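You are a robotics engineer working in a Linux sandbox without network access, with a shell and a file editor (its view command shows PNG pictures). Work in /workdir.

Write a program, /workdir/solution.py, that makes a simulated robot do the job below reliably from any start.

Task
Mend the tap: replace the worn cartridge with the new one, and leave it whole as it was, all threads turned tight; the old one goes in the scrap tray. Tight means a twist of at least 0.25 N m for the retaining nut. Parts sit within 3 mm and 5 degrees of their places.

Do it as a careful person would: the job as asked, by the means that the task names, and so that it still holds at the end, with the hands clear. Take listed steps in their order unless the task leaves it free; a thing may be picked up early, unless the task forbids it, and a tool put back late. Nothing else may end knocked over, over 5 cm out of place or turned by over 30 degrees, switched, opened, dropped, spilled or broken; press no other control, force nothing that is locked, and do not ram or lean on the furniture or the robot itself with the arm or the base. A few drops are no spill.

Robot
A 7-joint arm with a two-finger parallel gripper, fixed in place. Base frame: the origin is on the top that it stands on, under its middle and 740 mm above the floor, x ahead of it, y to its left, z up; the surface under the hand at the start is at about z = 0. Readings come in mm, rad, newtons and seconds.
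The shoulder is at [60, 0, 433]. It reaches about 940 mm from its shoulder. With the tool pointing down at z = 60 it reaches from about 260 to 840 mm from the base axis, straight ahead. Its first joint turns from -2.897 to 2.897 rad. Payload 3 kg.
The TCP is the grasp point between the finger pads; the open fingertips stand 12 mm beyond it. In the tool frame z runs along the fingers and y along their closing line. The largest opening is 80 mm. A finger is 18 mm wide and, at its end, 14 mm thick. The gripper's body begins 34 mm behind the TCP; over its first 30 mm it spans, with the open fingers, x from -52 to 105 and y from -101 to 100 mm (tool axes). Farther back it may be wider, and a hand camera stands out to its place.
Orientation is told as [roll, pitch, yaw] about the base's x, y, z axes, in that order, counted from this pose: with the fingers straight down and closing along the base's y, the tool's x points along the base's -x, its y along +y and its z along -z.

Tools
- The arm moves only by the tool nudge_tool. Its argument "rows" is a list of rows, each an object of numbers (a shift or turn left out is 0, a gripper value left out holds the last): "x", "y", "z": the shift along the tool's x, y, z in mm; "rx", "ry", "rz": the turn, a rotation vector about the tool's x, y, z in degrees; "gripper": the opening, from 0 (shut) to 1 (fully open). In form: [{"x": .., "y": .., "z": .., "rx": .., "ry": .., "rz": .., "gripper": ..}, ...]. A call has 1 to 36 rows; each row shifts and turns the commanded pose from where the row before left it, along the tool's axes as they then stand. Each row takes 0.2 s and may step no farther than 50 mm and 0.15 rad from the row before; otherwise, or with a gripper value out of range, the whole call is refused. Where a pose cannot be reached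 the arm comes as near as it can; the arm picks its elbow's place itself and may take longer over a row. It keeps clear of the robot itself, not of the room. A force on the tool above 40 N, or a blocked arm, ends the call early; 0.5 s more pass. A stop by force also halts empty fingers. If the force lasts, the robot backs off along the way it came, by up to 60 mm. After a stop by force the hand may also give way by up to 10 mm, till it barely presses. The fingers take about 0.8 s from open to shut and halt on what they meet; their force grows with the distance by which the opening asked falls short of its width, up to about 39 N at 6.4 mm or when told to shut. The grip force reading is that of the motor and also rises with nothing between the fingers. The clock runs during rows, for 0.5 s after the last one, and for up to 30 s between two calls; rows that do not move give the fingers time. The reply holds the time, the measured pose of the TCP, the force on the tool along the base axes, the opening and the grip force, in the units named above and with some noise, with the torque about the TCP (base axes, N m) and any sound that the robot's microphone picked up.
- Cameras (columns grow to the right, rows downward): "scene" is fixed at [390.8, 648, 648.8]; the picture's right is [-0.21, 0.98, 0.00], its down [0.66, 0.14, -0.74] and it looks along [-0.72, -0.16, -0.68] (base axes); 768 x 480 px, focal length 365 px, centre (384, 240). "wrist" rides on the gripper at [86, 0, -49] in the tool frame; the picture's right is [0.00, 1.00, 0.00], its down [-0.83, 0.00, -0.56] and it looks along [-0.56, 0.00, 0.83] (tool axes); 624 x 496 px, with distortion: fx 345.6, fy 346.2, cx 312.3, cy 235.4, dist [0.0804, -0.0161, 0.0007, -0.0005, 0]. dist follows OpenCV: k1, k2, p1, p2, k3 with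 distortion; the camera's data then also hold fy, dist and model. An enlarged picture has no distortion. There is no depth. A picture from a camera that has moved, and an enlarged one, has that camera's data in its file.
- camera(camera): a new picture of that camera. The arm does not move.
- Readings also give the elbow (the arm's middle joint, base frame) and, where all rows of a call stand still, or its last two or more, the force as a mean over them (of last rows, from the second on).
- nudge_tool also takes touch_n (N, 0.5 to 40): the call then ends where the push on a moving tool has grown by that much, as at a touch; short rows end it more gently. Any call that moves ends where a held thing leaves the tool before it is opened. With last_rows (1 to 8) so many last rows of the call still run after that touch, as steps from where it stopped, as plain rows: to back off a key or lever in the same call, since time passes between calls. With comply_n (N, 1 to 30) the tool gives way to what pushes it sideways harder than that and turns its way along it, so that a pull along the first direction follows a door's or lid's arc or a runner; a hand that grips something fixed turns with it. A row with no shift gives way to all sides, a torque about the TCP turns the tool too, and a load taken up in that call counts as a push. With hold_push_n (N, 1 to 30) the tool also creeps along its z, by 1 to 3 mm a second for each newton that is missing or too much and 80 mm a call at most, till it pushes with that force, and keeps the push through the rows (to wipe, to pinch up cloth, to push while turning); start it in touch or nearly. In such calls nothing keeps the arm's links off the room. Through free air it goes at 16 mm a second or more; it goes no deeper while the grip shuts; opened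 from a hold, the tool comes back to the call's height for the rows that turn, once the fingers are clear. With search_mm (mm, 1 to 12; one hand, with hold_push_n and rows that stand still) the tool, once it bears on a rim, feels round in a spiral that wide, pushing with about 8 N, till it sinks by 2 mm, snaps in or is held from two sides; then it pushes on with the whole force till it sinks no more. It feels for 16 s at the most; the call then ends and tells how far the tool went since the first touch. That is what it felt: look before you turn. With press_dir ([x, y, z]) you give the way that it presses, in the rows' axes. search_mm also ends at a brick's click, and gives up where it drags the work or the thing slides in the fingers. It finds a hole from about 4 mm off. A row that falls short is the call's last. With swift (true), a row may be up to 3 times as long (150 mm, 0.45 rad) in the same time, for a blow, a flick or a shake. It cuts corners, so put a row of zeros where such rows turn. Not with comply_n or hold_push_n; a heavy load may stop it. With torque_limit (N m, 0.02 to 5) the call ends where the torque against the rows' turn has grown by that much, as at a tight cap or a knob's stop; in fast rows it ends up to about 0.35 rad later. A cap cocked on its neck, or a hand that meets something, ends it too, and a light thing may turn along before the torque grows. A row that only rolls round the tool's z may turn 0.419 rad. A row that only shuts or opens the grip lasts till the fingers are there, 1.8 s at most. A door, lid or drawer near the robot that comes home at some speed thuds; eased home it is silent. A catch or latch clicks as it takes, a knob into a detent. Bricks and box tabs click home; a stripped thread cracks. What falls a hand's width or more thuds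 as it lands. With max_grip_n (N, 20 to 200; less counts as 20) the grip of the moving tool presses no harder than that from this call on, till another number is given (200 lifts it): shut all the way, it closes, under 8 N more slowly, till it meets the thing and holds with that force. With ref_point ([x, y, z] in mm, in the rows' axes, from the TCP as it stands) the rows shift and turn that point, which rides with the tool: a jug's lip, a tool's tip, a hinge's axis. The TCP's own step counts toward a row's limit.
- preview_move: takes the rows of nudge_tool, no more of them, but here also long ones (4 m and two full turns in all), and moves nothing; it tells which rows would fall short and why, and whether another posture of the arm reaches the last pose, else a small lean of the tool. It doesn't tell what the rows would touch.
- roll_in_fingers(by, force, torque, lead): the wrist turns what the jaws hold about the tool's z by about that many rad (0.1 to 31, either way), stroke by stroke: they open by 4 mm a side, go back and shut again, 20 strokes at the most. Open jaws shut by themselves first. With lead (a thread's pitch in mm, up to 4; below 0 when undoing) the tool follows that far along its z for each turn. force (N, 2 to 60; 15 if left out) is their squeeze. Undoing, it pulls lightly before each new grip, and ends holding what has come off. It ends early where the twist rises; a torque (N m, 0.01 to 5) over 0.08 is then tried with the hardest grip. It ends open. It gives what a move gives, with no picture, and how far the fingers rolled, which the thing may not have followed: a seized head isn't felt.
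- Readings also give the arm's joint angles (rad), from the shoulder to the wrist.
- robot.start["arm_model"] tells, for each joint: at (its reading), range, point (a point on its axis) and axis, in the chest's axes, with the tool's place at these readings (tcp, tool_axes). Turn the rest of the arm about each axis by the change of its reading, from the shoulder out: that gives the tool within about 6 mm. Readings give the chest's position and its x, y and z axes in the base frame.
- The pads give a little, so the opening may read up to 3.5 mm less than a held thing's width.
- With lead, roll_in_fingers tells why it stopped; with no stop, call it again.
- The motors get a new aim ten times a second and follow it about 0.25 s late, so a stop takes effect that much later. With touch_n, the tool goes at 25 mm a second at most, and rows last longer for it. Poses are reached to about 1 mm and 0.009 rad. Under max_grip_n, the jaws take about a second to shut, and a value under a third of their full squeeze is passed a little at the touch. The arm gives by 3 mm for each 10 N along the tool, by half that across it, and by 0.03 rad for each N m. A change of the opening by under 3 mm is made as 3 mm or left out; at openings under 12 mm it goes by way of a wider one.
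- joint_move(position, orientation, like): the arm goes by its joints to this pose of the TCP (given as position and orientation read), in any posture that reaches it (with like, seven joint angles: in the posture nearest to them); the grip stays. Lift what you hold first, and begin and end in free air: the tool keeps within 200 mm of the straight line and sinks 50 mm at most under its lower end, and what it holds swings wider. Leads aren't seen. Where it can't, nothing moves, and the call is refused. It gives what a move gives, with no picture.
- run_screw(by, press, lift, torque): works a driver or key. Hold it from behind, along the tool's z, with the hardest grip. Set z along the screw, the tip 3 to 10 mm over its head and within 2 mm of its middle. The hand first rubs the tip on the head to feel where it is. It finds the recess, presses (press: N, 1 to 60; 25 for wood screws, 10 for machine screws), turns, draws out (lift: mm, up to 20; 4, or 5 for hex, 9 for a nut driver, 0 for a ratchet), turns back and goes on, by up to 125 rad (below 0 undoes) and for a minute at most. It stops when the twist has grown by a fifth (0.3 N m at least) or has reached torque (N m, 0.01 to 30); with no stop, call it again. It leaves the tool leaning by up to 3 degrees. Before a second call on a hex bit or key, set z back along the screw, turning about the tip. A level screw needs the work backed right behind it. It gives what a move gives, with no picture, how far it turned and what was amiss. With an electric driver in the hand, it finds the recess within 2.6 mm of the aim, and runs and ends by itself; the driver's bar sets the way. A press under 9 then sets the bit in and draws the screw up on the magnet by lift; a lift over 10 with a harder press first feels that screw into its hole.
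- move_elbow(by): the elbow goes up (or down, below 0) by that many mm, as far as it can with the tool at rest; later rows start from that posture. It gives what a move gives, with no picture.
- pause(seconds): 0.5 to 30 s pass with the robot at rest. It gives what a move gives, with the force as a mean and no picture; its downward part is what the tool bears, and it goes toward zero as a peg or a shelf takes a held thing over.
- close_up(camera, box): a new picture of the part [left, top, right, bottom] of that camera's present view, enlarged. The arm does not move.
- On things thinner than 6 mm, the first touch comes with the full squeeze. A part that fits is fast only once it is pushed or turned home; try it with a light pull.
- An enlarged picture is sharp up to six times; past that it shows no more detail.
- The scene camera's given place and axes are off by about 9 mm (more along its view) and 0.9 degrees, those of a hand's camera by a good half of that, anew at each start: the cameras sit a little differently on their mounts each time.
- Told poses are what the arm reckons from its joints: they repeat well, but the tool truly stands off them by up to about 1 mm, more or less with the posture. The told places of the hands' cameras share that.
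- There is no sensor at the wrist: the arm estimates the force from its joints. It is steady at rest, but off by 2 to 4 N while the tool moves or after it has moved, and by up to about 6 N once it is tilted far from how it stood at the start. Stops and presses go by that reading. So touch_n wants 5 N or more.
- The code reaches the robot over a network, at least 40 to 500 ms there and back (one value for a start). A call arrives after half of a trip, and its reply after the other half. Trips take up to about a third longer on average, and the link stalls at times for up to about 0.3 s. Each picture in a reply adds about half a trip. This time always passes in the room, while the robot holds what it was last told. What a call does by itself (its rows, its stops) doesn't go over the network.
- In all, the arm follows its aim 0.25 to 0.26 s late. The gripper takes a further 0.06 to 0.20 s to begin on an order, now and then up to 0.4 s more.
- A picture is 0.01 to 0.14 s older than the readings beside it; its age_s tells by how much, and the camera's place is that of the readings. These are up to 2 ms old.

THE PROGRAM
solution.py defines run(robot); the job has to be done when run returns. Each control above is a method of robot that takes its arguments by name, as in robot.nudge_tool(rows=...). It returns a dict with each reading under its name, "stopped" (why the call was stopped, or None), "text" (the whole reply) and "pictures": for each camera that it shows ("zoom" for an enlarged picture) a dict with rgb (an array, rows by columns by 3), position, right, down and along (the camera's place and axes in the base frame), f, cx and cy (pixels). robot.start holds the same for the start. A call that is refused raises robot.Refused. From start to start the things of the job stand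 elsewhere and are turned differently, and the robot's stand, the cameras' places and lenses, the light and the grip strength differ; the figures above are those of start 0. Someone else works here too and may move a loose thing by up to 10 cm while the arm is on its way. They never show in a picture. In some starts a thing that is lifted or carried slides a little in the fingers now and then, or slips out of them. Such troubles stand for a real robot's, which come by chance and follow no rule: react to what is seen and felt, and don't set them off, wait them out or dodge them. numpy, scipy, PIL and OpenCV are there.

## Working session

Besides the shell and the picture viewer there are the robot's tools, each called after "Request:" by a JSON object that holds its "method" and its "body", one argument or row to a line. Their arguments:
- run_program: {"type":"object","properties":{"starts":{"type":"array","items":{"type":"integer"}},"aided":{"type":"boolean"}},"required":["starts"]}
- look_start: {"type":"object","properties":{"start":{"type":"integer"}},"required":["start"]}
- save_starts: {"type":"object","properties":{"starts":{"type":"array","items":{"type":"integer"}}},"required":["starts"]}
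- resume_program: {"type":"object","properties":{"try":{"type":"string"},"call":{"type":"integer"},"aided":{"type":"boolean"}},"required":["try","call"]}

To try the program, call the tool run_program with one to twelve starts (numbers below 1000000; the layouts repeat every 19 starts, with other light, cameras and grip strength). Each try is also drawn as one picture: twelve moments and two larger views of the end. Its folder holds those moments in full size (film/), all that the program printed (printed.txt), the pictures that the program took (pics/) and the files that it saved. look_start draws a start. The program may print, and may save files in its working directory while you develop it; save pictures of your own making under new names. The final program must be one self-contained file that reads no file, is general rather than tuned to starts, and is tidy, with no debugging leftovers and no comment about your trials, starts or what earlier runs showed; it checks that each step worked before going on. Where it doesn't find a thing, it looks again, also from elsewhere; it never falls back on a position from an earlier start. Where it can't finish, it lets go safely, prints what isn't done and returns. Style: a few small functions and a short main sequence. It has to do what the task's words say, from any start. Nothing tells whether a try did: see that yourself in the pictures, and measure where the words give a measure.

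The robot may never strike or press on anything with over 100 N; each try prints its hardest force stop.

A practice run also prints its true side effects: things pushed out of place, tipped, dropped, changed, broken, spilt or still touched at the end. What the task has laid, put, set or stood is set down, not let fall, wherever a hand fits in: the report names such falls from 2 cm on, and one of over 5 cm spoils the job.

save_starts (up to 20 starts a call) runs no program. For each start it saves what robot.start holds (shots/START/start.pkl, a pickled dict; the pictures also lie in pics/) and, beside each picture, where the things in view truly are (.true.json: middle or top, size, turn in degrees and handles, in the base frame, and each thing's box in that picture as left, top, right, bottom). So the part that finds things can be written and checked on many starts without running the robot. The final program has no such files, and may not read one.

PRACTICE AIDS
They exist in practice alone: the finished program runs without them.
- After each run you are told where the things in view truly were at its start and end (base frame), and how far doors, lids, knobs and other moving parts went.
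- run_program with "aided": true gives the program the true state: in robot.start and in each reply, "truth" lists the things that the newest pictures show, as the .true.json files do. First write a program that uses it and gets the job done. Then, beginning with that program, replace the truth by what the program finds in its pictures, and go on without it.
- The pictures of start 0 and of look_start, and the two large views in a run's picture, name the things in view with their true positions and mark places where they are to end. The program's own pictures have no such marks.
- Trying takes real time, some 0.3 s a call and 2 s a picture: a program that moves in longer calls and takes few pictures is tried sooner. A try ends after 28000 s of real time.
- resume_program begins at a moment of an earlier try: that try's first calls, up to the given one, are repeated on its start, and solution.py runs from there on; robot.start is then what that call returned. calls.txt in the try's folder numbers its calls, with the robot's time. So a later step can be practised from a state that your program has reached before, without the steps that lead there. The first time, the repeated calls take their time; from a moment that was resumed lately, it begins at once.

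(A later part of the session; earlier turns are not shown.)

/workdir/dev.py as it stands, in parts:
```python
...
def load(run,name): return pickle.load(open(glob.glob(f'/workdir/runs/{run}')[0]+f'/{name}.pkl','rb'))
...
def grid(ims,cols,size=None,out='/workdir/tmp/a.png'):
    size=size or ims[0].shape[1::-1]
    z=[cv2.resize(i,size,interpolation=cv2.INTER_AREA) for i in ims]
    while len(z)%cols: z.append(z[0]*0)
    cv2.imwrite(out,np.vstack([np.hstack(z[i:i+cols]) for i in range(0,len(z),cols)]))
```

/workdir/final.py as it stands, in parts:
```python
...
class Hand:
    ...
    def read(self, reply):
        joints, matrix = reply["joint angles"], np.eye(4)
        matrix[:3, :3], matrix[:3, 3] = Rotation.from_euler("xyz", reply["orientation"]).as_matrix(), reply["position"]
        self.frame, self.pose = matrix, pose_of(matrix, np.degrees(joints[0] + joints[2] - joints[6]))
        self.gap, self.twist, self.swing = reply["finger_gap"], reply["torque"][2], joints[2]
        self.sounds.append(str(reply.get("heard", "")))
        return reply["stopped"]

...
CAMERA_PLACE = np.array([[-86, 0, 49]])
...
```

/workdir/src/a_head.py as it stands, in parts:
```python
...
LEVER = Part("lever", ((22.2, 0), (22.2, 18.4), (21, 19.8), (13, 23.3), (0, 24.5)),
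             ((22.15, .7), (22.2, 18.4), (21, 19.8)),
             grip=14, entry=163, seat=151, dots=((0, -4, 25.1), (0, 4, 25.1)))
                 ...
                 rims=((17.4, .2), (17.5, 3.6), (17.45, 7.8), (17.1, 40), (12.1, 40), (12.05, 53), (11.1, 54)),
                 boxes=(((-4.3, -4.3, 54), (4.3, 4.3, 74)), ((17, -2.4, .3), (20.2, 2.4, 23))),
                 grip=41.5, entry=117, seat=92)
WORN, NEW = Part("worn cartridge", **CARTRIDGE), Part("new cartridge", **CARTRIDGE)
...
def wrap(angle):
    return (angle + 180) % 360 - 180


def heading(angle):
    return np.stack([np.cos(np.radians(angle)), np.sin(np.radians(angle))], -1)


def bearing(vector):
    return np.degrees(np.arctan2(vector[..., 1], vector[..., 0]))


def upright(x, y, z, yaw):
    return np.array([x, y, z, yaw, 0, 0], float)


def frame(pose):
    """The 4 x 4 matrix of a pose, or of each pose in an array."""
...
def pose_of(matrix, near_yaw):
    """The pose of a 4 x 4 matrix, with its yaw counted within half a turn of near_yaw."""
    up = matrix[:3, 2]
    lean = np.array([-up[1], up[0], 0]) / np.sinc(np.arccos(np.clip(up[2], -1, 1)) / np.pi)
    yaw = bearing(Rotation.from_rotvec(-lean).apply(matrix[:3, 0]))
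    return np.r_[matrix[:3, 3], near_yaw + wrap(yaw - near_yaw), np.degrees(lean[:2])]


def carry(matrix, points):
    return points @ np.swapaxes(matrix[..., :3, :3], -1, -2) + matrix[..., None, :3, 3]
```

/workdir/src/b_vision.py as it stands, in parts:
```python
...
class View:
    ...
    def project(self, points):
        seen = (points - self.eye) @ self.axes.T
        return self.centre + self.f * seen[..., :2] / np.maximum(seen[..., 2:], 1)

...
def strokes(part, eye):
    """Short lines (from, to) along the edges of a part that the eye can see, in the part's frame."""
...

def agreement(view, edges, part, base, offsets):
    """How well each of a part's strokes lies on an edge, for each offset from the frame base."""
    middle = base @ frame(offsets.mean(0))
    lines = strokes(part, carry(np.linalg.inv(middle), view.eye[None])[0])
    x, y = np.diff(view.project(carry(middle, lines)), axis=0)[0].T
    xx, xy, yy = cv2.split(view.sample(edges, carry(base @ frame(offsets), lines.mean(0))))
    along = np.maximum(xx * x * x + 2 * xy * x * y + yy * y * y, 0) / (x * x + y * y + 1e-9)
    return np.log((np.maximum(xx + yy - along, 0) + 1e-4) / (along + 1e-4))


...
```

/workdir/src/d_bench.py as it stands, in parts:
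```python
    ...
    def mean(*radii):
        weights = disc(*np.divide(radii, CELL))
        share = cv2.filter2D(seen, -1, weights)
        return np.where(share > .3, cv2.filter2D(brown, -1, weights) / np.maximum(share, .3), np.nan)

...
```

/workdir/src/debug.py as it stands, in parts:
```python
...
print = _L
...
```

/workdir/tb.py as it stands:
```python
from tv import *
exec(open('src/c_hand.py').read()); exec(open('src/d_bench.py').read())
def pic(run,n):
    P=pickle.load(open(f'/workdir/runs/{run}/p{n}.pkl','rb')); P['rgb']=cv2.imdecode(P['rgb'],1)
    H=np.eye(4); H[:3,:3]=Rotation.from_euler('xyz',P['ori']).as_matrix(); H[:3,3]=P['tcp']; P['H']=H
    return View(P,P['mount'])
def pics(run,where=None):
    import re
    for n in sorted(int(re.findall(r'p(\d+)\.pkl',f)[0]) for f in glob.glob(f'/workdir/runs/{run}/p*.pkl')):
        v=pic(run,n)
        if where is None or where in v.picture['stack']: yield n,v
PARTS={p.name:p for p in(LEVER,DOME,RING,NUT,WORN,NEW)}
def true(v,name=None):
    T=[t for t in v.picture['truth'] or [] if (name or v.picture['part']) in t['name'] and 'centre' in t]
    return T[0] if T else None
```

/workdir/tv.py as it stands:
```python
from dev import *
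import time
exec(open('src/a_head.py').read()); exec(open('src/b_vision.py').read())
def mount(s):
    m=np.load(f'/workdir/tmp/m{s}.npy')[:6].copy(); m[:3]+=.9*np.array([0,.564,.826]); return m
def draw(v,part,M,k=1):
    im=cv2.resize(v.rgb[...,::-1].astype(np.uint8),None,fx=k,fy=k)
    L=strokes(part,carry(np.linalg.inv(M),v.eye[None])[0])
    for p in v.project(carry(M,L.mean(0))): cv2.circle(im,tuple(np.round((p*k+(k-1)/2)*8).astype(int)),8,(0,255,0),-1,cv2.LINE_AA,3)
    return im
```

```bash
cd /workdir; for s in 19 21 26 28; do echo "== $s"; grep -o "#[0-9]* [a-z_]*[0-9]*\|q3 [-0-9.]*\|> [a-z_]*([a-z ]*" runs/021_start$s/log.txt | awk '/^>/{if($2~/take_off|set_down|insert|pick_up/)printf "\n%s %s:",$2,$3} /^q3/{printf " %s",$2}'; echo; done; sed -n '/take_off(lever/,/take_off(dome/p' runs/021_start19/log.txt | cut -c1-220; cat shots/0/pics/000_scene.true.json | python3 -c "
import json,sys
for t in json.load(sys.stdin)['things']: print({k:v for k,v in t.items() if k not in('box',)})"
```

```text
== 19
 -0.1 -0.2 -0.2 -0.2 -0.1 -0.1 -0.1 -0.3 -0.3 -0.3 -0.5 -0.5 -0.5 -0.5 -0.1 0.1 -0.2
take_off(lever : -0.2 -0.1 -0.1 -0.1 -0.1 -0.1 -0.1 -0.2
set_down(lever : 0.0 -0.0 -0.0 -0.0 -0.0
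take_off(dome : -0.0 0.1 0.1 0.0 0.0 0.0 0.0 0.0
set_down(dome : -0.1 -0.1 -0.1 -0.1 -0.1
take_off(limiter ring: -0.1 0.1 0.0 0.0 0.0 0.0 0.0 0.0
set_down(limiter ring: -0.3 0.2 0.2 0.2 -0.4
take_off(retaining nut: -0.4 -0.4 0.2 0.1 0.0 0.0 0.1 0.6 0.6 0.1 0.1 0.1 0.6 0.6 0.1 0.1 0.1 0.6 0.6 0.1 0.1 0.1 0.6 0.6 0.1 0.1 0.1 0.6 0.6 0.1 0.1 0.1 0.6 0.6 0.1 0.1 0.1 0.7 0.7 0.1 0.1 0.1 0.7 0.7 0.7 0.7 0.1 0.1 0.1 0.7 0.7 1.9
set_down(retaining nut: 2.1 2.2 2.7 2.6 2.5 2.5 2.1
take_off(worn cartridge: 2.1 2.8 2.4 2.4 2.4 2.7 2.7 2.7 2.5 2.0
set_down(worn cartridge: 2.2 2.4 2.7 2.5 2.5 2.5 2.3
pick_up(new cartridge: 2.7 2.3 2.6 2.6 2.6 2.5 2.7 2.6 2.6 2.6 2.6 2.2
insert(new cartridge: 2.7 2.3 2.3 2.2 2.4 2.5 2.5 2.1 2.0 2.3 2.4 2.4 2.4 2.4 2.4 2.0 1.9 2.3 2.4 2.4 2.4 2.4 2.4 2.0 1.9 2.4 2.4 2.4 2.4 2.5 2.0 2.0 2.3 2.4 2.4 2.0
== 21
 0.1 0.1 0.1 0.2 0.2 0.1 0.1 0.1 0.1 0.1 0.0 -0.0 0.3 0.5 0.3 -0.2
take_off(lever : -0.2 -0.3 -0.2 -0.2 -0.2 -0.2 -0.2 -0.3
set_down(lever : -0.7 -0.7 0.2 0.2 0.2 -0.8
take_off(dome : -0.8 -0.8 -0.5 -0.5 -0.4 -0.3 -0.3 -0.3 -0.3 -0.6
set_down(dome : -0.6 -0.4 -0.4 0.2 0.2 0.2 -0.5
take_off(limiter ring: -0.5 -0.5 -0.6 -0.6 -0.5 -0.4 -0.4 -0.4 -0.5 -0.7
set_down(limiter ring: -0.7 -0.9 -0.8 -0.0 -0.1 -0.1 -0.9
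take_off(retaining nut: -0.9 -0.7 -0.2 -0.2 -0.1 -0.1 -0.1 0.4 0.4 -0.1 -0.1 -0.1 0.4 0.4 -0.1 -0.1 -0.1 0.4 0.4 -0.1 -0.1 -0.1 0.4 0.4 -0.1 -0.1 -0.1 0.4 0.4 -0.1 -0.1 -0.1 0.4 0.4 -0.1 -0.1 -0.2 0.4 0.4 -0.1 -0.1 -0.1 0.4 0.4 0.4 0.4 -0.1 -0.1 -0.2 0.4 0.4 0.8
set_down(retaining nut: 0.8 0.5 0.4 0.2 0.2 0.2 0.4
take_off(worn cartridge: 0.4 0.3 0.3 0.2 0.2 0.2 0.2 0.4
set_down(worn cartridge: 0.4 0.4 0.2 0.2 0.2 0.4
pick_up(new cartridge: 0.4 0.3 0.3 0.0 0.0 0.0 0.0 0.0 0.0
insert(new cartridge: 0.3 0.4
== 26
 -0.0 -0.2 -0.2 -0.2 -0.0 -0.1 -0.2 -0.4 -0.5 -0.5 -0.4 -0.7 -0.7 -0.7 -0.7 -0.1 0.2 -0.2
take_off(lever : -0.2 -0.1 -0.1 -0.1 -0.1 -0.1 -0.1 -0.1
set_down(lever : -0.1 -0.0 -0.0 -0.0 -0.0
take_off(dome : -0.0 0.0 0.0 0.0 0.0 0.0 0.0 0.0 -0.0
set_down(dome : -0.3 0.1 0.1 0.1 -0.4
take_off(limiter ring: -0.4 -0.1 -0.1 -0.1 -0.1 -0.1 -0.1 -0.2
set_down(limiter ring: -0.2 -0.1 -0.1 -0.1 -0.1
take_off(retaining nut: -0.1 -0.4 -0.3 -0.1 -0.1 -0.1 0.3 0.3 -0.1 -0.1 -0.1 0.3 0.3 -0.1 -0.1 -0.1 0.2 0.3 -0.1 -0.1 -0.1 0.3 0.3 -0.1 -0.1 -0.1 0.3 0.3 -0.1 -0.1 -0.1 0.4 0.4 -0.1 -0.1 -0.1 0.4 0.4 -0.1 -0.1 -0.1 0.4 0.4 0.4 0.4 -0.1 -0.0 -0.0 0.4 0.5 0.9
set_down(retaining nut: 0.6 0.4 0.3 0.3 0.3 0.4
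take_off(worn cartridge: 0.4 0.4 0.4 0.5 0.2 0.2 0.2 0.3 0.6
set_down(worn cartridge: 0.6 0.6 0.6 0.2 0.2 0.2 0.7
pick_up(new cartridge: 0.7 0.7 0.4 0.4 0.7 0.4 -0.2 -0.1 -0.1 -0.1 0.2
insert(new cartridge: 0.2 0.2 0.2 0.1 0.1 0.2 0.2 0.1 0.2 0.2 0.2 0.2 0.2 0.2 0.2 0.2 0.2 0.2 0.2 0.2 0.2 0.2 0.2 0.2 0.3 0.3 0.3 0.3 0.2 0.2 0.2 0.2 0.2 0.3 0.3 0.3 0.3 0.3 0.3 0.3 0.3 0.3 0.4
== 28
 -0.0 -0.1 -0.1 -0.1 0.0 -0.0 -0.1 -0.1 -0.2 -0.1 -0.3 -0.3 0.0 0.3 -0.0
take_off(lever : -0.0 -0.0 -0.0 -0.0 -0.0 -0.0 -0.0 -0.0
set_down(lever : 0.1 0.1 0.1 0.1 0.1
take_off(dome : 0.1 0.2 0.2 0.1 0.1 0.1 0.1 0.2
set_down(dome : -0.0 0.0 0.0 0.0 0.1
take_off(limiter ring: 0.1 0.3 0.3 0.2 0.2 0.2 0.2 0.3
set_down(limiter ring: 0.2 0.1 0.1 0.1 0.3
take_off(retaining nut: 0.3 0.2 0.2 0.1 0.1 0.1 0.6 0.6 0.1 0.1 0.1 0.6 0.6 0.1 0.1 0.1 0.6 0.6 0.1 0.1 0.1 0.6 0.6 0.1 0.1 0.1 0.6 0.6 0.1 0.0 0.0 0.6 0.6 0.0 0.0 0.0 0.6 0.6 0.1 0.0 0.0 0.6 0.6 0.6 0.6 0.1 0.1 0.1 0.6 0.6 1.1
set_down(retaining nut: 0.7 1.0 1.0 0.2 0.2 0.2 1.1
take_off(worn cartridge: 1.1 1.1 0.9 0.9 0.9 0.5 0.5 0.5 0.6 1.0
set_down(worn cartridge: 0.3 0.3 0.2 0.2 0.2 0.3
pick_up(new cartridge: 0.1 0.1 0.6 0.3 0.2 0.2 0.2 0.2
set_down(new cartridge: 0.3 0.3
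  46.1  > take_off(lever)
  46.1   > grasp(lever, [113.3  361.23 151.     0.07   0.     0.  ], [113.3  361.23 165.     0.07   0.     0.  ])
  48.5    #32 nudge_2  [148.3 593.2 390.5 261.3  -0.2   0.1] F [0.9, -0.6, -0.7] Tz 0.0 gap 63.1 q3 -0.2  
  55.9    #33 nudge_33  [114.  362.1 235.3  -0.1   0.5   0.1] F [-1.0, 0.4, 0.7] Tz 0.01 gap 63.1 q3 -0.1  
  57.0    #34 nudge_1  [113.6 361.8 200.6   0.1  -0.    0. ] F [1.1, -1.0, 0.1] Tz -0.01 gap 63.1 q3 -0.1  
  57.0    #35 pic
  59.6    #36 nudge_1 {'touch_n': 10} [113.8 360.6 167.5   0.1  -0.1  -0. ] F [0.8, 0.0, -0.2] Tz -0.03 gap 63.1 q3 -0.1  
  60.7    #37 nudge_1  [113.3 361.4 165.3   0.1  -0.    0. ] F [1.4, -0.3, -0.4] Tz 0.11 gap 63.1 q3 -0.1  
  62.8    #38 nudge_2  [112.8 360.6 164.6   0.2  -0.3   0.1] F [0.3, -3.2, 0.9] Tz 0.08 gap 44.7 q3 -0.1  {'heard': 'pop'}
  62.8   < grasp = M[ -0.     0.   -14.3   -0.04  -0.     0.  ]
  62.8   > measure_held(lever, M[ -0.     0.   -14.3   -0.04  -0.     0.  ])
  62.8    #39 pic | lever [145.0, 360.0, 166.0] y90 t0 z151.0
  62.8    < fit(pic39, lever, [112.77 360.53 150.3    0.13  -0.29   0.11], (2, 2, 2, 0, 0, 0)) = (M[116.52 361.77 149.62   0.13  -0.29   0.11], 2.69)
  62.8   < measure_held = M[ -0.     0.   -14.3   -0.04  -0.     0.  ]
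  66.0   #40 nudge_6  [113.1 361.  179.    0.2  -0.2  -0. ] F [0.0, -0.2, -2.1] Tz -0.18 gap 44.7 q3 -0.1  
  67.4   #41 nudge_3  [112.4 360.5 235.    0.2  -0.2  -0. ] F [2.1, -0.1, -1.7] Tz -0.1 gap 44.7 q3 -0.2  
  67.4   > measure_held(lever, M[ -0.     0.   -14.3   -0.04  -0.     0.  ])
  67.4    #42 pic | ring [114.0, 360.0, 140.0] y90 t0 z136.0 | nut [114.0, 360.0, 122.0] y90 t0 z108.0 | lever [144.0, 360.0, 236.0] y90 t0 z221.0 | cartridge [115.0, 360.0, 129.0] y90 t0 z92.0
  67.4    < fit(pic42, lever, [112.4  360.46 220.7    0.13  -0.17  -0.  ], (2, 2, 2, 0, 0, 0)) = (M[114.76 361.59 220.14   0.13  -0.17  -0.  ], 3.04)
  67.4   < measure_held = M[ -0.     0.   -14.3   -0.04  -0.     0.  ]
  67.4  < take_off = M[ -0.     0.   -14.3   -0.04  -0.     0.  ]
  67.4  > set_down(lever, M[ -0.     0.   -14.3   -0.04  -0.     0.  ], [220.   555.     0.   148.92   0.     0.  ])
  73.1   #43 nudge_19  [220.8 555.5 235.  148.6   0.2  -0.1] F [-0.7, 0.4, -2.2] Tz -0.11 gap 44.7 q3 0.0  
  73.1   > measure_held(lever, M[ -0.     0.   -14.3   -0.04  -0.     0.  ])
  73.1    #44 pic | lever [194.0, 572.0, 237.0] y-122 t0 z221.0
  73.1    < fit(pic44, lever, [220.84 555.56 220.7  148.58   0.24  -0.15], (2, 2, 2, 0, 0, 0)) = (M[216.84 558.49 220.45 148.58   0.24  -0.15], 2.88)
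  73.1   < measure_held = M[ -0.     0.   -14.3   -0.04  -0.     0.  ]
  76.3   #45 nudge_7  [219.2 554.6  22.4 149.   -0.1  -0.2] F [-1.0, 0.9, -1.3] Tz -0.09 gap 44.7 q3 -0.0  
  79.4   #46 nudge_14 {'touch_n': 5} [219.4 554.8  13.8 149.   -0.1  -0.1] F [0.2, -1.3, -1.0] Tz -0.11 gap 44.7 q3 -0.0 stopped in row 11: the force on the tool changed by as much as was asked; the commanded pose now li
  79.4   > let_go(lever)
  80.9    #47 nudge_2  [219.5 554.8  13.7 149.   -0.1  -0.2] F [0.3, -0.6, -1.5] Tz -0.11 gap 60.7 q3 -0.0  
  83.1    #48 nudge_7  [219.5 554.  234.6 149.1  -0.1  -0.2] F [-0.3, 2.1, -0.6] Tz -0.09 gap 60.7 q3 -0.0  
  83.1  < free_spot(dome, [113.3  361.23   0.     0.07   0.     0.  ]) = [265.   645.     0.    87.37   0.     0.  ]
  83.1  > take_off(dome)
{'name': 'new cartridge', 'centre': [-4.0, 545.0, 37.0], 'size': [35.0, 38.0, 74.0], 'yaw': 126.0, 'tilt': 0, 'foot_top_z': [0.0, 74.0]}
{'name': 'cover dome', 'centre': [114.0, 360.0, 126.0], 'size': [56.0, 56.0, 44.0], 'yaw': 90.0, 'tilt': 0, 'foot_top_z': [104.0, 149.0]}
{'name': 'mixer lever', 'centre': [144.0, 360.0, 167.0], 'size': [45.0, 105.0, 31.0], 'yaw': 90.0, 'tilt': 0, 'foot_top_z': [151.0, 182.0]}
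{'name': 'scrap tray', 'top': [80.0, 736.0, 4.0], 'size': [144.0, 104.0], 'yaw': -31.0}
{'name': 'tap leaflet', 'centre': [-213.0, 575.0, 133.0], 'size': [420.0, 193.0, 265.0], 'yaw': 105.0, 'tilt': 0, 'foot_top_z': [0.0, 265.0]}
```

```bash
cd /workdir; python3 - <<'E'
s=open('src/a_head.py').read()
s=s.replace("boxes=(((-4.3, -4.3, 54), (4.3, 4.3, 74)), ((17, -2.4, .3), (20.2, 2.4, 23))),","boxes=(((-4.45, -4.45, 54), (4.45, 4.45, 73.8)), ((17.5, -2.25, 1.2), (20.2, 2.25, 23.9))),")
open('src/a_head.py','w').write(s)
s=open('src/b_vision.py').read()
a=s.index('def agreement(')
s=s[:a]+'''def slopes(edges, pixels, ends):
    """The squared slope of a picture at some pixels, across and along the strokes with these ends."""
    xx, xy, yy = cv2.split(cv2.remap(edges, np.float32(pixels), None, cv2.INTER_LINEAR))
    x, y = heading(bearing(ends[1] - ends[0])).T
    along = np.maximum(xx * x * x + 2 * xy * x * y + yy * y * y, 0)
    return np.maximum(xx + yy - along, 0) + 1e-4, along + 1e-4


def agreement(view, edges, part, frames):
    """How well each of a part's strokes lies on an edge, for each of some frames that are turned alike."""
    lines = strokes(part, carry(np.linalg.inv(frames[0]), view.eye[None])[0])
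    across, along = slopes(edges, view.project(carry(frames, lines.mean(0))), view.project(carry(frames[0], lines)))
    return np.log(across / along)


def fit(view, part, guess, spread):
    """The frame that fits a part best within spread of a guess (in its own axes), and how well it fits."""
    def placed(offsets):
        lift = frame([0, 0, part.grip, 0, 0, 0])
        return guess @ lift @ frame(offsets * np.array(spread)) @ np.linalg.inv(lift)

    scale, chance = view.scale(guess[:3, 3]), np.random.default_rng(0)
    offset, cloud = np.zeros(6), np.eye(6) / 4
    for blur, count in zip(np.repeat([.9, .5, .3], 3), [2000] + [300] * 8):
        offsets = np.vstack([offset, chance.multivariate_normal(offset, cloud, count)])
        scores = agreement(view, view.edges(max(1, blur * scale)), part, placed(offsets)).mean(1)
        best = offsets[np.argsort(.05 * (offsets ** 2).sum(1) - scores)[:25]]
        offset, cloud = best.mean(0), 2 * np.cov(best.T)
    edges, lines = view.edges(1.2), strokes(part, carry(np.linalg.inv(placed(offset)), view.eye[None])[0])
    for reach in (.6, .45, .3, .3):
        misses = nearest_edges(edges, view.project(carry(placed(offset), lines)), max(2.5, reach * scale))
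        offset = least_squares(lambda o: np.r_[misses(view.project(carry(placed(o), lines))) / scale / .15, o],
                               offset, loss="soft_l1").x
    return placed(offset), agreement(view, view.edges(max(1, .2 * scale)), part, placed(offset[None])).mean()


def nearest_edges(edges, ends, reach):
    """Find the edge beside each stroke; gives a function that tells how far strokes lie off them."""
    normal, steps = heading(bearing(ends[1] - ends[0]) + 90), np.linspace(-reach, reach, 21)[:, None]
    across, along = slopes(edges, ends.mean(0) + steps[..., None] * normal, ends)
    peak = (across / across.max(0)) ** 6
    found = (ends.mean(0) * normal).sum(1) + (steps * peak).sum(0) / peak.sum(0)
    weight = np.clip(np.log(across.max(0) / along.max(0)) / 3, 0, 1) * (across.argmax(0) % 20 > 0)
    return lambda moved: ((moved.mean(0) * normal).sum(1) - found) * weight
'''
open('src/b_vision.py','w').write(s)
E
cat > t13.py <<'E'
from tb import *
import re,sys
def Hcam(v):
    P=v.picture; H=P['H'].copy(); H[:3,3]=np.array(P['position'])-H[:3,:3]@[-86,0,47.5]; return H
ims=[]
for s in (19,21,26,28):
    r=f'021_start{s}'
    for n,v in pics(r,'measure_held'):
        p=PARTS[v.picture['part']]; H=Hcam(v)
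        if p is NEW: continue
        t=true(v)
        yaw=0 if p is not WORN or not t else wrap(t['yaw']-90-pose_of(H,0)[3])
        grip=43.5 if p is WORN else p.grip
        held=frame([0,0,-grip,yaw,0,0])
        c,sn=abs(np.cos(np.radians(yaw))),abs(np.sin(np.radians(yaw)))
        M,sc=fit(v,p,H@held,[2,2,4,5*(p in(LEVER,WORN)),3 if p is WORN else .5,3])
        print(s,n,p.name[:6],pose_of(np.linalg.inv(H)@M@frame([0,0,grip,0,0,0]),0),round(sc,2),t and (t['tilt'],round(M[2,3]-t['foot_top_z'][0],1)))
        if s in(19,28): ims.append(draw(v,p,M))
grid(ims,6,(312,248))
E
time python3 t13.py
```

```text
19 39 lever [ 2.54  0.05 -0.21 -0.75 -0.28 -1.46] 2.9 (0, np.float64(-0.5))
19 42 lever [ 2.68 -0.02 -0.42 -0.62 -0.28 -1.65] 2.81 (0, np.float64(-0.6))
19 44 lever [ 2.62 -0.04 -0.21 -0.88 -0.25 -1.51] 2.82 (0, np.float64(0.1))
19 56 dome [-0.52 -0.02 -0.45  0.   -0.37 -0.21] 2.76 (0, np.float64(0.1))
19 59 dome [-0.74  0.14 -0.23  0.   -0.12 -0.36] 2.67 (0, np.float64(0.0))
19 61 dome [-0.5   0.04 -0.21  0.   -0.33 -0.41] 2.67 (0, np.float64(0.1))
19 73 limite [-1.49  0.11 -0.05  0.    0.03  0.33] 3.3 (0, np.float64(0.1))
19 76 limite [-1.56  0.1   0.03  0.   -0.    0.24] 3.84 (0, np.float64(1.0))
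19 78 limite [-1.57  0.18 -0.27  0.    0.06  0.27] 3.9 (0, np.float64(0.8))
19 91 retain [-0.61  0.07 -0.14  0.   -0.32  0.01] 3.51 (0, np.float64(0.3))
19 137 retain [ 0.42  0.09 -0.28  0.    0.12 -0.05] 4.17 (0, np.float64(1.4))
19 141 retain [ 0.32  0.15 -0.5   0.    0.09  0.16] 4.12 (0, np.float64(1.1))
19 155 worn c [   0.33    0.31    0.18 -126.68   -0.26    0.79] 2.0 (0, np.float64(0.9))
19 158 worn c [   0.59    0.24    0.26 -127.17   -0.09    0.48] 2.98 (0, np.float64(1.3))
19 162 worn c [   0.49    0.18    0.27 -127.19   -0.22    0.45] 3.17 (1, np.float64(0.9))
21 38 lever [ 2.11 -0.05 -0.95 -0.4   0.07 -0.4 ] 2.96 (0, np.float64(-1.4))
21 41 lever [ 2.35 -0.1  -0.97 -0.09 -0.01 -1.32] 2.85 (0, np.float64(-0.7))
21 44 lever [ 2.9   0.08 -0.83  0.15  0.16 -2.67] 2.76 (0, np.float64(-0.9))
21 58 dome [ 1.18 -0.09 -0.27  0.    0.19  0.24] 2.68 (0, np.float64(-0.2))
21 61 dome [ 1.61 -0.14 -0.18  0.    0.13 -0.52] 2.63 (0, np.float64(-0.3))
21 65 dome [ 1.93  0.01 -0.26  0.    0.13 -0.73] 2.51 (0, np.float64(-0.3))
21 79 limite [-0.15 -0.06  0.18  0.    0.12  0.02] 3.2 (0, np.float64(0.4))
21 82 limite [ 0.1  -0.02  0.03  0.   -0.08 -0.12] 3.9 (0, np.float64(0.1))
21 86 limite [ 0.17 -0.07 -0.17  0.   -0.04 -0.07] 4.39 (0, np.float64(0.6))
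21 99 retain [-0.08 -0.05 -0.23  0.   -0.08  0.53] 3.5 (0, np.float64(0.1))
21 145 retain [ 0.59 -0.11 -0.2   0.    0.02  0.31] 4.26 (1, np.float64(0.2))
21 149 retain [ 0.54  0.14 -0.11  0.    0.07  0.34] 4.28 (1, np.float64(0.7))
21 161 worn c [  1.65   0.03   0.12 -93.35   0.11   0.94] 1.88 (0, np.float64(0.1))
21 164 worn c [  2.01  -0.03   0.03 -94.54   0.11   0.45] 2.99 (0, np.float64(-0.2))
21 167 worn c [  2.02  -0.01   0.12 -94.52   0.23   0.28] 3.24 (0, np.float64(0.4))
26 40 lever [-0.58  0.13  1.06 -0.29  0.02 -1.42] 2.83 (0, np.float64(0.1))
26 43 lever [-0.62  0.22  1.05  0.17 -0.06 -0.84] 2.52 (0, np.float64(-0.3))
26 45 lever [-0.2  -0.19  0.85 -0.89 -0.46 -0.17] 2.85 (1, np.float64(-0.0))
26 58 dome [ 0.21  0.08  0.49  0.   -0.33 -0.14] 3.37 (0, np.float64(-0.2))
26 61 dome [ 0.44  0.1   0.38  0.   -0.28 -0.22] 3.68 (0, np.float64(-0.5))
26 63 dome [ 0.43  0.08  0.17  0.   -0.37 -0.19] 3.57 (0, np.float64(-0.3))
26 75 limite [-0.25  0.09  1.69  0.    0.01  0.06] 2.42 (0, np.float64(0.7))
26 78 limite [-0.36  0.03  1.65  0.   -0.06  0.24] 3.38 (0, np.float64(0.2))
26 80 limite [-0.09  0.06  1.6   0.    0.05  0.05] 4.05 (0, np.float64(0.1))
26 92 retain [-1.33  0.02  0.78  0.   -0.04  0.47] 3.49 (0, np.float64(0.2))
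26 138 retain [-1.04 -0.02  1.54  0.   -0.06  0.06] 4.18 (0, np.float64(0.4))
26 141 retain [-0.86 -0.13  1.05  0.   -0.16 -0.15] 4.08 (0, np.float64(0.6))
26 154 worn c [   1.64    0.07    0.46 -115.14   -0.01    0.04] 2.01 (0, np.float64(-0.1))
26 157 worn c [   1.29    0.12    0.56 -114.64    0.04    0.54] 2.78 (0, np.float64(0.0))
26 161 worn c [   1.35    0.08    0.68 -114.33    0.14    0.44] 3.12 (0, np.float64(0.4))
28 37 lever [ 3.01 -0.12 -0.7   0.06  0.04 -1.72] 2.66 (0, np.float64(-0.9))
28 40 lever [ 3.09 -0.18 -0.79 -0.27 -0.04 -0.98] 2.72 (0, np.float64(-0.3))
28 42 lever [ 2.98 -0.1  -1.03  0.22  0.12 -1.24] 2.6 (0, np.float64(-1.1))
28 54 dome [ 1.03 -0.02 -0.2   0.   -0.21 -0.01] 2.72 (0, np.float64(-0.1))
28 57 dome [ 0.97 -0.   -0.18  0.   -0.21 -0.07] 2.81 (0, np.float64(-0.4))
28 59 dome [ 0.89  0.18  0.02  0.   -0.11 -0.15] 2.71 (0, np.float64(-0.2))
28 71 limite [ 0.24  0.14 -0.51  0.    0.13  0.26] 3.01 (0, np.float64(0.1))
28 74 limite [ 0.45 -0.02  0.07  0.    0.24  2.42] 2.64 (0, np.float64(0.6))
28 76 limite [ 0.29 -0.19 -0.47  0.    0.07  0.25] 3.8 (1, np.float64(0.8))
28 88 retain [ 1.02  0.02  0.26  0.    0.01 -0.28] 3.35 (0, np.float64(-0.0))
28 134 retain [ 0.91  0.04  0.39  0.    0.53 -0.41] 4.47 (1, np.float64(0.1))
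28 138 retain [ 1.02  0.02  0.55  0.    0.38 -0.52] 4.4 (0, np.float64(-0.1))
28 152 worn c [   1.63    0.07   -0.47 -125.78   -0.52    0.17] 2.18 (1, np.float64(-0.1))
28 155 worn c [   1.41    0.01   -0.34 -125.31   -0.6     0.78] 3.28 (1, np.float64(-0.4))
28 158 worn c [   1.39    0.04   -0.32 -125.09   -0.5     0.78] 3.28 (1, np.float64(-0.3))
real	0m21.433s
user	0m20.437s
sys	0m1.459s
```

View /workdir/tmp/a.png

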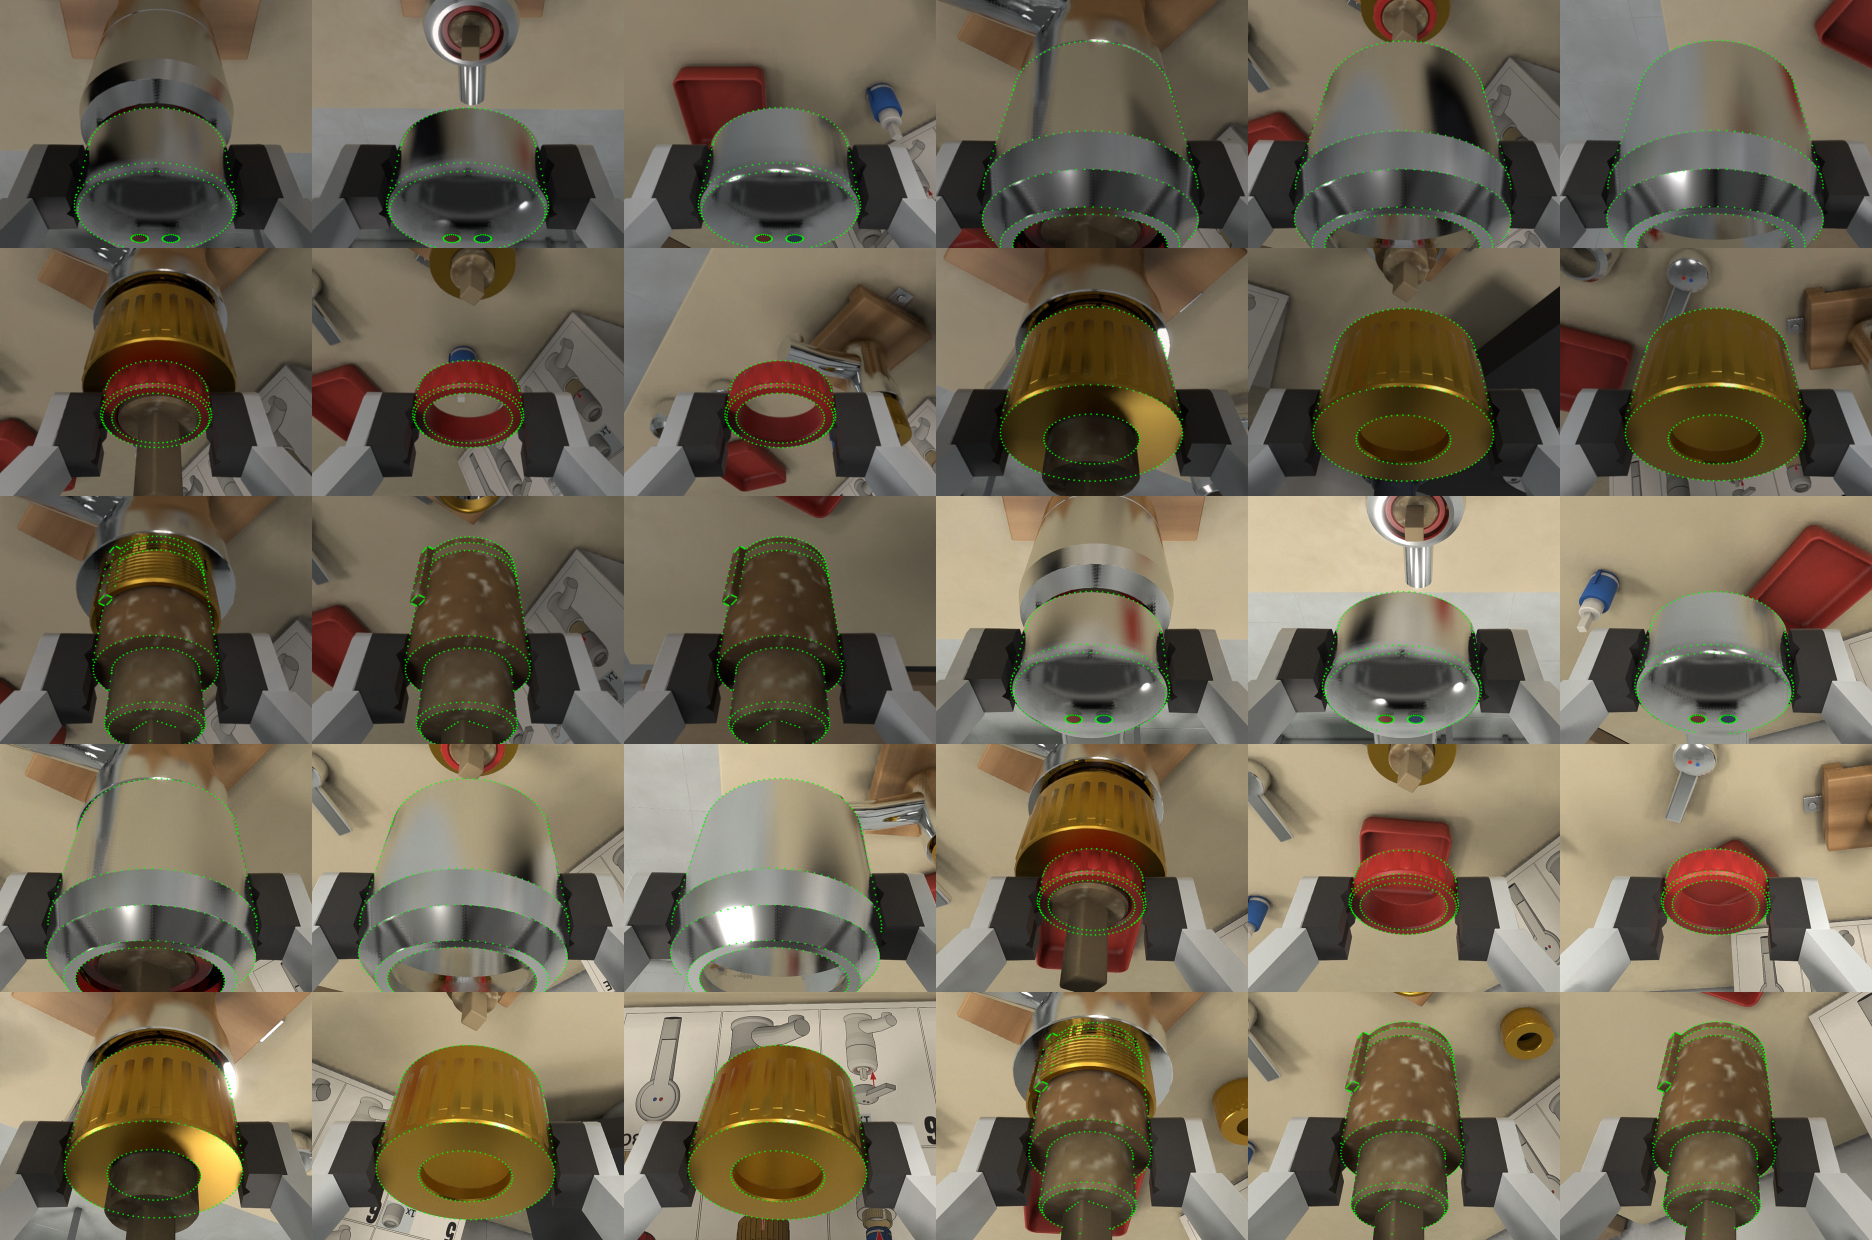

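```bash
cd /workdir; cat > t14.py <<'E'
from tb import *
import re,sys
for s in (19,21,26,28):
    r=f'021_start{s}'
    L=open(f'runs/{r}/log.txt').read(); c=np.array(re.search(r'calibrate = \[(.*?)\]',L).group(1).split(),float)
    for n,v in pics(r):
        st=v.picture['stack']
        if 'calibrate' in st: p=LEVER
        elif 'take_off' in st and (v.picture['tcp'][2]<225 or 'grasp' in st): p=PARTS[v.picture['part']]
        else: continue
        G=frame(upright(*c[:2],p.seat,c[3]))
        M,sc=fit(v,p,G,[2,2,1,1,.01,.01])
        print(s,n,p.name[:6],st[1][:5],'handyaw %4.0f'%wrap(pose_of(v.picture['H'],0)[3]-c[3]),pose_of(np.linalg.inv(G)@M,0)[:4],round(sc,2))
E
time python3 t14.py
```

```text
19 6 lever calib handyaw  126 [ 4.84 -4.25  2.73 -0.17] 2.57
19 8 lever calib handyaw  127 [ 2.7  -3.53 -1.86  0.  ] 1.14
19 10 lever calib handyaw   36 [-5.21 -5.49  4.96 -1.18] 3.15
19 12 lever calib handyaw   37 [-1.71 -1.33 -0.35 -0.02] 1.53
19 14 lever calib handyaw   82 [ 1.88  0.63 -1.47  0.86] 1.35
19 16 lever calib handyaw  172 [ 6.62  0.66  4.51 -0.2 ] 2.67
19 18 lever calib handyaw -144 [4.54 3.53 2.28 0.02] 2.56
19 20 lever calib handyaw -143 [2.89 5.26 1.71 0.46] 1.57
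19 23 lever calib handyaw -109 [-0.29  4.66  3.36  0.56] 2.14
19 35 lever grasp handyaw    0 [-0.48 -0.12  0.68 -0.17] 3.46
19 39 lever measu handyaw    0 [ 1.12  0.55 -0.4   0.42] 2.79
19 52 dome grasp handyaw  127 [-0.05 -0.2   0.28  3.65] 3.55
19 56 dome measu handyaw  127 [-0.05 -0.03  0.2   0.01] 2.78
19 69 limite grasp handyaw  126 [ 0.34 -0.4   0.51  0.  ] 3.66
19 73 limite measu handyaw  126 [ 0.78  0.25  0.03 -0.  ] 3.28
19 87 retain grasp handyaw   37 [-0.39 -0.23  0.46 -0.16] 3.99
19 91 retain measu handyaw   37 [-0.24  0.05  0.33 -0.09] 3.48
19 151 worn c grasp handyaw  127 [-0.61  0.81  0.36  0.02] 2.37
19 155 worn c measu handyaw  127 [-1.32  0.82  0.78 -0.37] 2.02
21 6 lever calib handyaw   93 [-1.89  1.88 -0.25  0.31] 0.74
21 8 lever calib handyaw   93 [-1.49 -0.13 -1.45 -0.21] 0.73
21 10 lever calib handyaw    3 [ 3.04  0.92 -0.33  1.96] 0.73
21 12 lever calib handyaw    3 [ 2.51 -0.55 -3.08  0.04] 1.08
21 14 lever calib handyaw   48 [ 4.22  6.75 -1.46  0.23] 2.99
21 16 lever calib handyaw  138 [-0.65 -1.66  0.87 -0.15] 0.42
21 18 lever calib handyaw -177 [-7.47 -0.96 -0.52 -0.08] 2.73
21 20 lever calib handyaw -177 [-1.02 -0.53 -0.17 -0.22] 0.5
21 22 lever calib handyaw -142 [-1.53 -3.55  0.61  0.4 ] 0.54
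21 34 lever grasp handyaw    0 [-0.37 -0.22  0.08 -0.36] 3.61
21 38 lever measu handyaw    0 [ 1.17 -0.44 -1.23 -0.48] 2.9
21 54 dome grasp handyaw   94 [-0.05 -0.04  0.04 -0.37] 4.07
21 58 dome measu handyaw   94 [ 0.05  0.06 -0.07 -0.04] 2.64
21 75 limite grasp handyaw   94 [ 0.02 -0.12 -0.02 -0.01] 2.88
21 79 limite measu handyaw   94 [-0.25 -0.47  0.35 -0.02] 3.17
21 95 retain grasp handyaw    4 [-1.23 -0.21  0.67  5.99] 3.45
21 99 retain measu handyaw    4 [-0.21 -0.21  0.07 -0.31] 3.47
21 157 worn c grasp handyaw   94 [-0.29  0.37 -0.07  0.13] 2.19
21 161 worn c measu handyaw   93 [-0.27  0.73  0.09 -1.04] 1.83
26 6 lever calib handyaw  114 [ 1.2   1.72 -6.02 -0.04] 1.71
26 8 lever calib handyaw  114 [ 1.37  1.78 -4.4   0.44] 1.42
26 10 lever calib handyaw   24 [-1.19  1.59 -4.23  0.03] 1.29
26 12 lever calib handyaw   24 [-1.57 -1.94 -0.49  0.88] 0.7
26 14 lever calib handyaw   69 [-0.9  -0.87 -0.14  0.16] 0.15
26 16 lever calib handyaw  159 [ 0.69 -0.67  0.6  -0.13] 0.44
26 19 lever calib handyaw -156 [-0.05 -1.19 -0.61  1.9 ] 0.43
26 21 lever calib handyaw -156 [-1.48  1.6  -3.6   0.23] 1.38
26 24 lever calib handyaw -121 [-1.57 -0.36 -0.01  0.35] 0.31
26 36 lever grasp handyaw   -0 [-0.16  0.07  0.53 -0.58] 3.42
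26 40 lever measu handyaw   -0 [ 0.16 -0.04  0.47  0.32] 2.77
26 54 dome grasp handyaw  114 [-0.09 -0.06  0.14  0.06] 3.74
26 58 dome measu handyaw  114 [ 0.5   0.34 -0.17  0.12] 3.4
26 71 limite grasp handyaw  114 [ 0.13 -0.    0.13 -0.01] 2.82
26 75 limite measu handyaw  114 [ 0.41 -0.01  0.68  0.04] 2.37
26 88 retain grasp handyaw   24 [-0.16  0.    0.39 -0.13] 3.78
26 92 retain measu handyaw   24 [ 0.14 -0.13  0.17 -0.05] 3.43
26 150 worn c grasp handyaw  114 [-0.    0.64 -0.2  -0.27] 2.29
26 154 worn c measu handyaw  114 [-0.56  0.78 -0.09 -0.97] 2.01
28 6 lever calib handyaw  123 [ 1.04  1.14 -0.81  0.13] 0.57
28 8 lever calib handyaw  123 [ 0.28  1.68  0.14 -1.27] 0.63
28 10 lever calib handyaw   33 [-1.12 -1.57  2.13 -1.16] 0.92
28 12 lever calib handyaw   33 [ 0.78 -1.83  0.65 -0.1 ] 0.71
28 14 lever calib handyaw   79 [ 5.68 -0.71 -0.15  0.  ] 3.08
28 16 lever calib handyaw  168 [ 0.99  5.81 -0.   -0.04] 2.82
28 18 lever calib handyaw -147 [-3.97  4.23  0.33 -0.12] 3.1
28 20 lever calib handyaw -147 [-3.62  4.32 -0.25 -0.16] 3.12
28 22 lever calib handyaw -112 [ 0.23 -0.26  0.86  0.23] 0.06
28 33 lever grasp handyaw   -0 [-0.28  0.16  0.25 -0.47] 3.52
28 37 lever measu handyaw    0 [ 0.89 -0.37 -0.81 -0.53] 2.68
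28 50 dome grasp handyaw  124 [-0.12  0.35 -0.46 -0.04] 3.72
28 54 dome measu handyaw  124 [-1.42 -0.36 -0.04  0.  ] 2.79
28 67 limite grasp handyaw  124 [-0.16 -0.15  0.37 -0.  ] 3.22
28 71 limite measu handyaw  124 [-0.9  -0.52  0.15 -0.  ] 2.91
28 84 retain grasp handyaw   34 [-0.16  0.1  -0.03 -0.3 ] 3.93
28 88 retain measu handyaw   34 [-0.13  0.13 -0.06  0.03] 3.46
28 148 worn c grasp handyaw  124 [-0.71  0.62 -0.48 -0.38] 2.55
28 152 worn c measu handyaw  124 [-1.38  1.05 -0.08 -1.13] 2.09
real	0m26.335s
user	0m25.259s
sys	0m1.507s
```

```bash
cd /workdir; cat > t15.py <<'E'
from tb import *
import re
r='021_start19'; L=open(f'runs/{r}/log.txt').read()
for n,v in list(pics(r))[:24]:
    m=re.search(r'#%d \S+ +(\{.*?\} )?\[(.*?)\]'%(n-1),L)
    print(n,v.picture['tcp'],m and m.group(2)[:22], np.array(v.picture['position'])-carry(v.picture['H'],CAMERA_PLACE)[0])
E
python3 t15.py; head -12 runs/021_start19/calls.txt
```

```text
2 [146.9, 338.8, 390.3] 146.9 338.8 390.3  75. [-0.65  1.11 -1.5 ]
3 [146.9, 338.8, 390.3] None [-0.65  1.21 -1.5 ]
6 [112.7, 354.8, 329.9] 112.7 354.8 329.9 126. [-0.76  1.34 -1.46]
8 [74.9, 413.0, 249.6]  74.9 413.  249.6 126. [-0.48  0.74 -1.44]
10 [82.5, 404.9, 300.6]  82.5 404.9 300.6  36. [-0.48  0.85 -1.84]
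12 [111.4, 355.3, 230.0] 111.4 355.3 230.   37. [-0.88  0.77 -1.5 ]
14 [112.1, 358.8, 204.0] 112.1 358.8 204.   81. [-1.03  0.97 -1.17]
16 [115.0, 359.6, 230.7] 115.  359.6 230.7 171. [-0.78  0.82 -1.87]
18 [80.5, 410.9, 299.3]  80.5 410.9 299.3 216. [-0.15  0.81 -1.73]
20 [60.8, 321.2, 249.8]  60.8 321.2 249.8 216. [-0.67  1.36 -1.2 ]
23 [118.1, 366.3, 205.4] 118.1 366.3 205.4 251. [-0.84  1.27 -1.57]
27 [237.9, 302.3, 387.6] 237.9 302.3 387.6  59. [-0.34  0.8  -1.34]
29 [29.0, 348.0, 391.0]  29.  348.  391.  103. [-0.1   1.07 -1.67]
31 [148.0, 593.6, 390.7] 148.  593.6 390.7 261. [ 0.46  0.5  -1.64]
35 [113.6, 361.8, 200.6] 113.6 361.8 200.6   0. [-0.8   0.27 -1.8 ]
39 [112.8, 360.6, 164.6] 112.8 360.6 164.6   0. [-0.6   1.11 -1.37]
42 [112.4, 360.5, 235.0] 112.4 360.5 235.    0. [-0.7   1.01 -1.7 ]
44 [220.8, 555.5, 235.0] 220.8 555.5 235.  148. [-0.8   0.78 -1.2 ]
52 [113.2, 362.2, 173.2] 113.2 362.2 173.2 126. [-0.71  0.71 -1.13]
56 [113.3, 361.1, 134.7] 113.3 361.1 134.7 126. [-0.57  0.98 -1.64]
59 [113.0, 360.6, 235.5] 113.  360.6 235.5 126. [-0.77  1.28 -1.74]
61 [265.6, 645.5, 233.7] 265.6 645.5 233.7  87. [-0.31  0.93 -0.84]
69 [113.0, 360.7, 170.3] 113.  360.7 170.3 126. [-0.55  1.02 -1.47]
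73 [113.9, 361.7, 150.2] 113.9 361.7 150.2 126. [-0.59  1.01 -1.57]
1 2.7 s nudge_tool
2 3.0 s close_up
3 3.6 s close_up
4 6.1 s nudge_tool
5 7.1 s nudge_tool
6 7.5 s close_up
7 9.3 s nudge_tool
8 9.6 s close_up
9 13.1 s nudge_tool
10 13.4 s close_up
11 15.0 s nudge_tool
12 15.4 s close_up
```

```bash
cd /workdir; cat > t15.py <<'E'
from tb import *
A=np.array([[0,1,0],[.8261,0,.5636],[.5636,0,-.8261]])
for r in ('021_start19','021_start21','021_start26','021_start28','022_start42','022_start50'):
    D=[];O=[]
    for n,v in pics(r):
        P=v.picture; C=np.array([P[a] for a in('right','down','along')]); R=C.T@A
        D.append(Rotation.from_matrix(R@P['H'][:3,:3].T).as_rotvec(degrees=True)); O.append(P['position']-R@[-86,0,49]-P['tcp'])
    print(r,np.median(D,0),np.std(D,0),np.median(O,0),np.std(O,0))
E
python3 t15.py; cat t4.py | head -40
```

```text
021_start19 [-0.09 -0.03  0.01] [0.07 0.08 0.11] [-0.65  0.92 -1.7 ] [0.23 0.19 0.27]
021_start21 [ 0.07  0.04 -0.08] [0.08 0.06 0.13] [-0.97  0.3  -1.47] [0.31 0.25 0.34]
021_start26 [0.01 0.04 0.03] [0.07 0.08 0.08] [ 0.35 -0.88 -2.67] [0.42 0.52 0.22]
021_start28 [-0.1   0.   -0.05] [0.06 0.1  0.1 ] [-1.23 -0.09 -1.74] [0.27 0.26 0.28]
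022_start42 [0.04 0.07 0.07] [0.08 0.07 0.06] [ 1.11  0.08 -1.75] [0.25 0.14 0.16]
022_start50 [ 0.01  0.1  -0.12] [0.06 0.07 0.05] [-0.94  0.44 -1.65] [0.21 0.19 0.21]
from tb import *
ims=[]
for s in STARTS:
    T=truth(s); c=np.array(T['cover dome']['centre'][:2]); out=[]
    for n in('s0','s1','s2'):
        v=View(ds(s,n),np.zeros(6)); out.append([int(np.hypot(*(p[:2]-c))) for p in wood_blocks(v)])
    views=[View(ds(s,n),mount(s)) for n in('s0','s1','s2')]
    b=Bench.__new__(Bench); b.places={}; b.tap=upright(*c,0,T['cover dome']['yaw']-90); b.bare=np.zeros(FLOOR_PLAN.shape[:2],bool)
    around = abs(np.linalg.norm(FLOOR_PLAN - b.tap[:3], axis=-1) - 150) < 40
    b.tint = np.nanmedian([seen_from_above(view, view.tints(), 0)[around] for view in views], axis=(0, 1))
    for v in views: b.note(v)
    b.tray=b.find_colour(views,'red',35,14); n=b.find_colour(views,'blue',12,25)
    print(s,out,b.tint,b.tray-T['scrap tray']['centre'][:2],None if n is None else n-T['new cartridge']['centre'][:2])
    b.places[NEW]=upright(*T['new cartridge']['centre'][:2],0,0)
    t=time.time(); rooms=[]
    for p in(LEVER,DOME,RING,NUT):
        b.places[p]=b.free_spot(p,b.tap); rooms.append(b.clearance(p,b.places[p][None],b.places[p][3:4])[0])
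    for p,pl,ft in((NEW,b.places[NEW],0),(WORN,b.tray,4)):
        y=b.best_yaw(p,pl,ft); rooms.append(b.clearance(p,pl[None],np.array([y]),ft)[0])
    print('   room',np.round(rooms),'%.1fs'%(time.time()-t))
    im=np.uint8(np.dstack([b.bare*120]*3)); im=cv2.resize(im,None,fx=2,fy=2,interpolation=0)
    px=lambda p:(int((p[1]+900)/2.5),int((p[0]+800)/2.5))
    for o in b.obstacles(): cv2.circle(im,px(o),int(o[2]/2.5),(0,0,255) if o[3]>200 else (0,255,255),1)
    for p in(LEVER,DOME,RING,NUT):
        q=b.places[p]; cv2.polylines(im,[np.array([px(x) for x in carry(frame(q),np.array([[-105,-101,0],[-105,101,0],[52,101,0],[52,-101,0]]))])],True,(0,255,0))
    x,y=px(c); im=cv2.getRectSubPix(im,(380,380),(x,y)); cv2.putText(im,str(s),(5,20),0,.7,(255,255,255),2); ims.append(im)
grid(ims,5)
```

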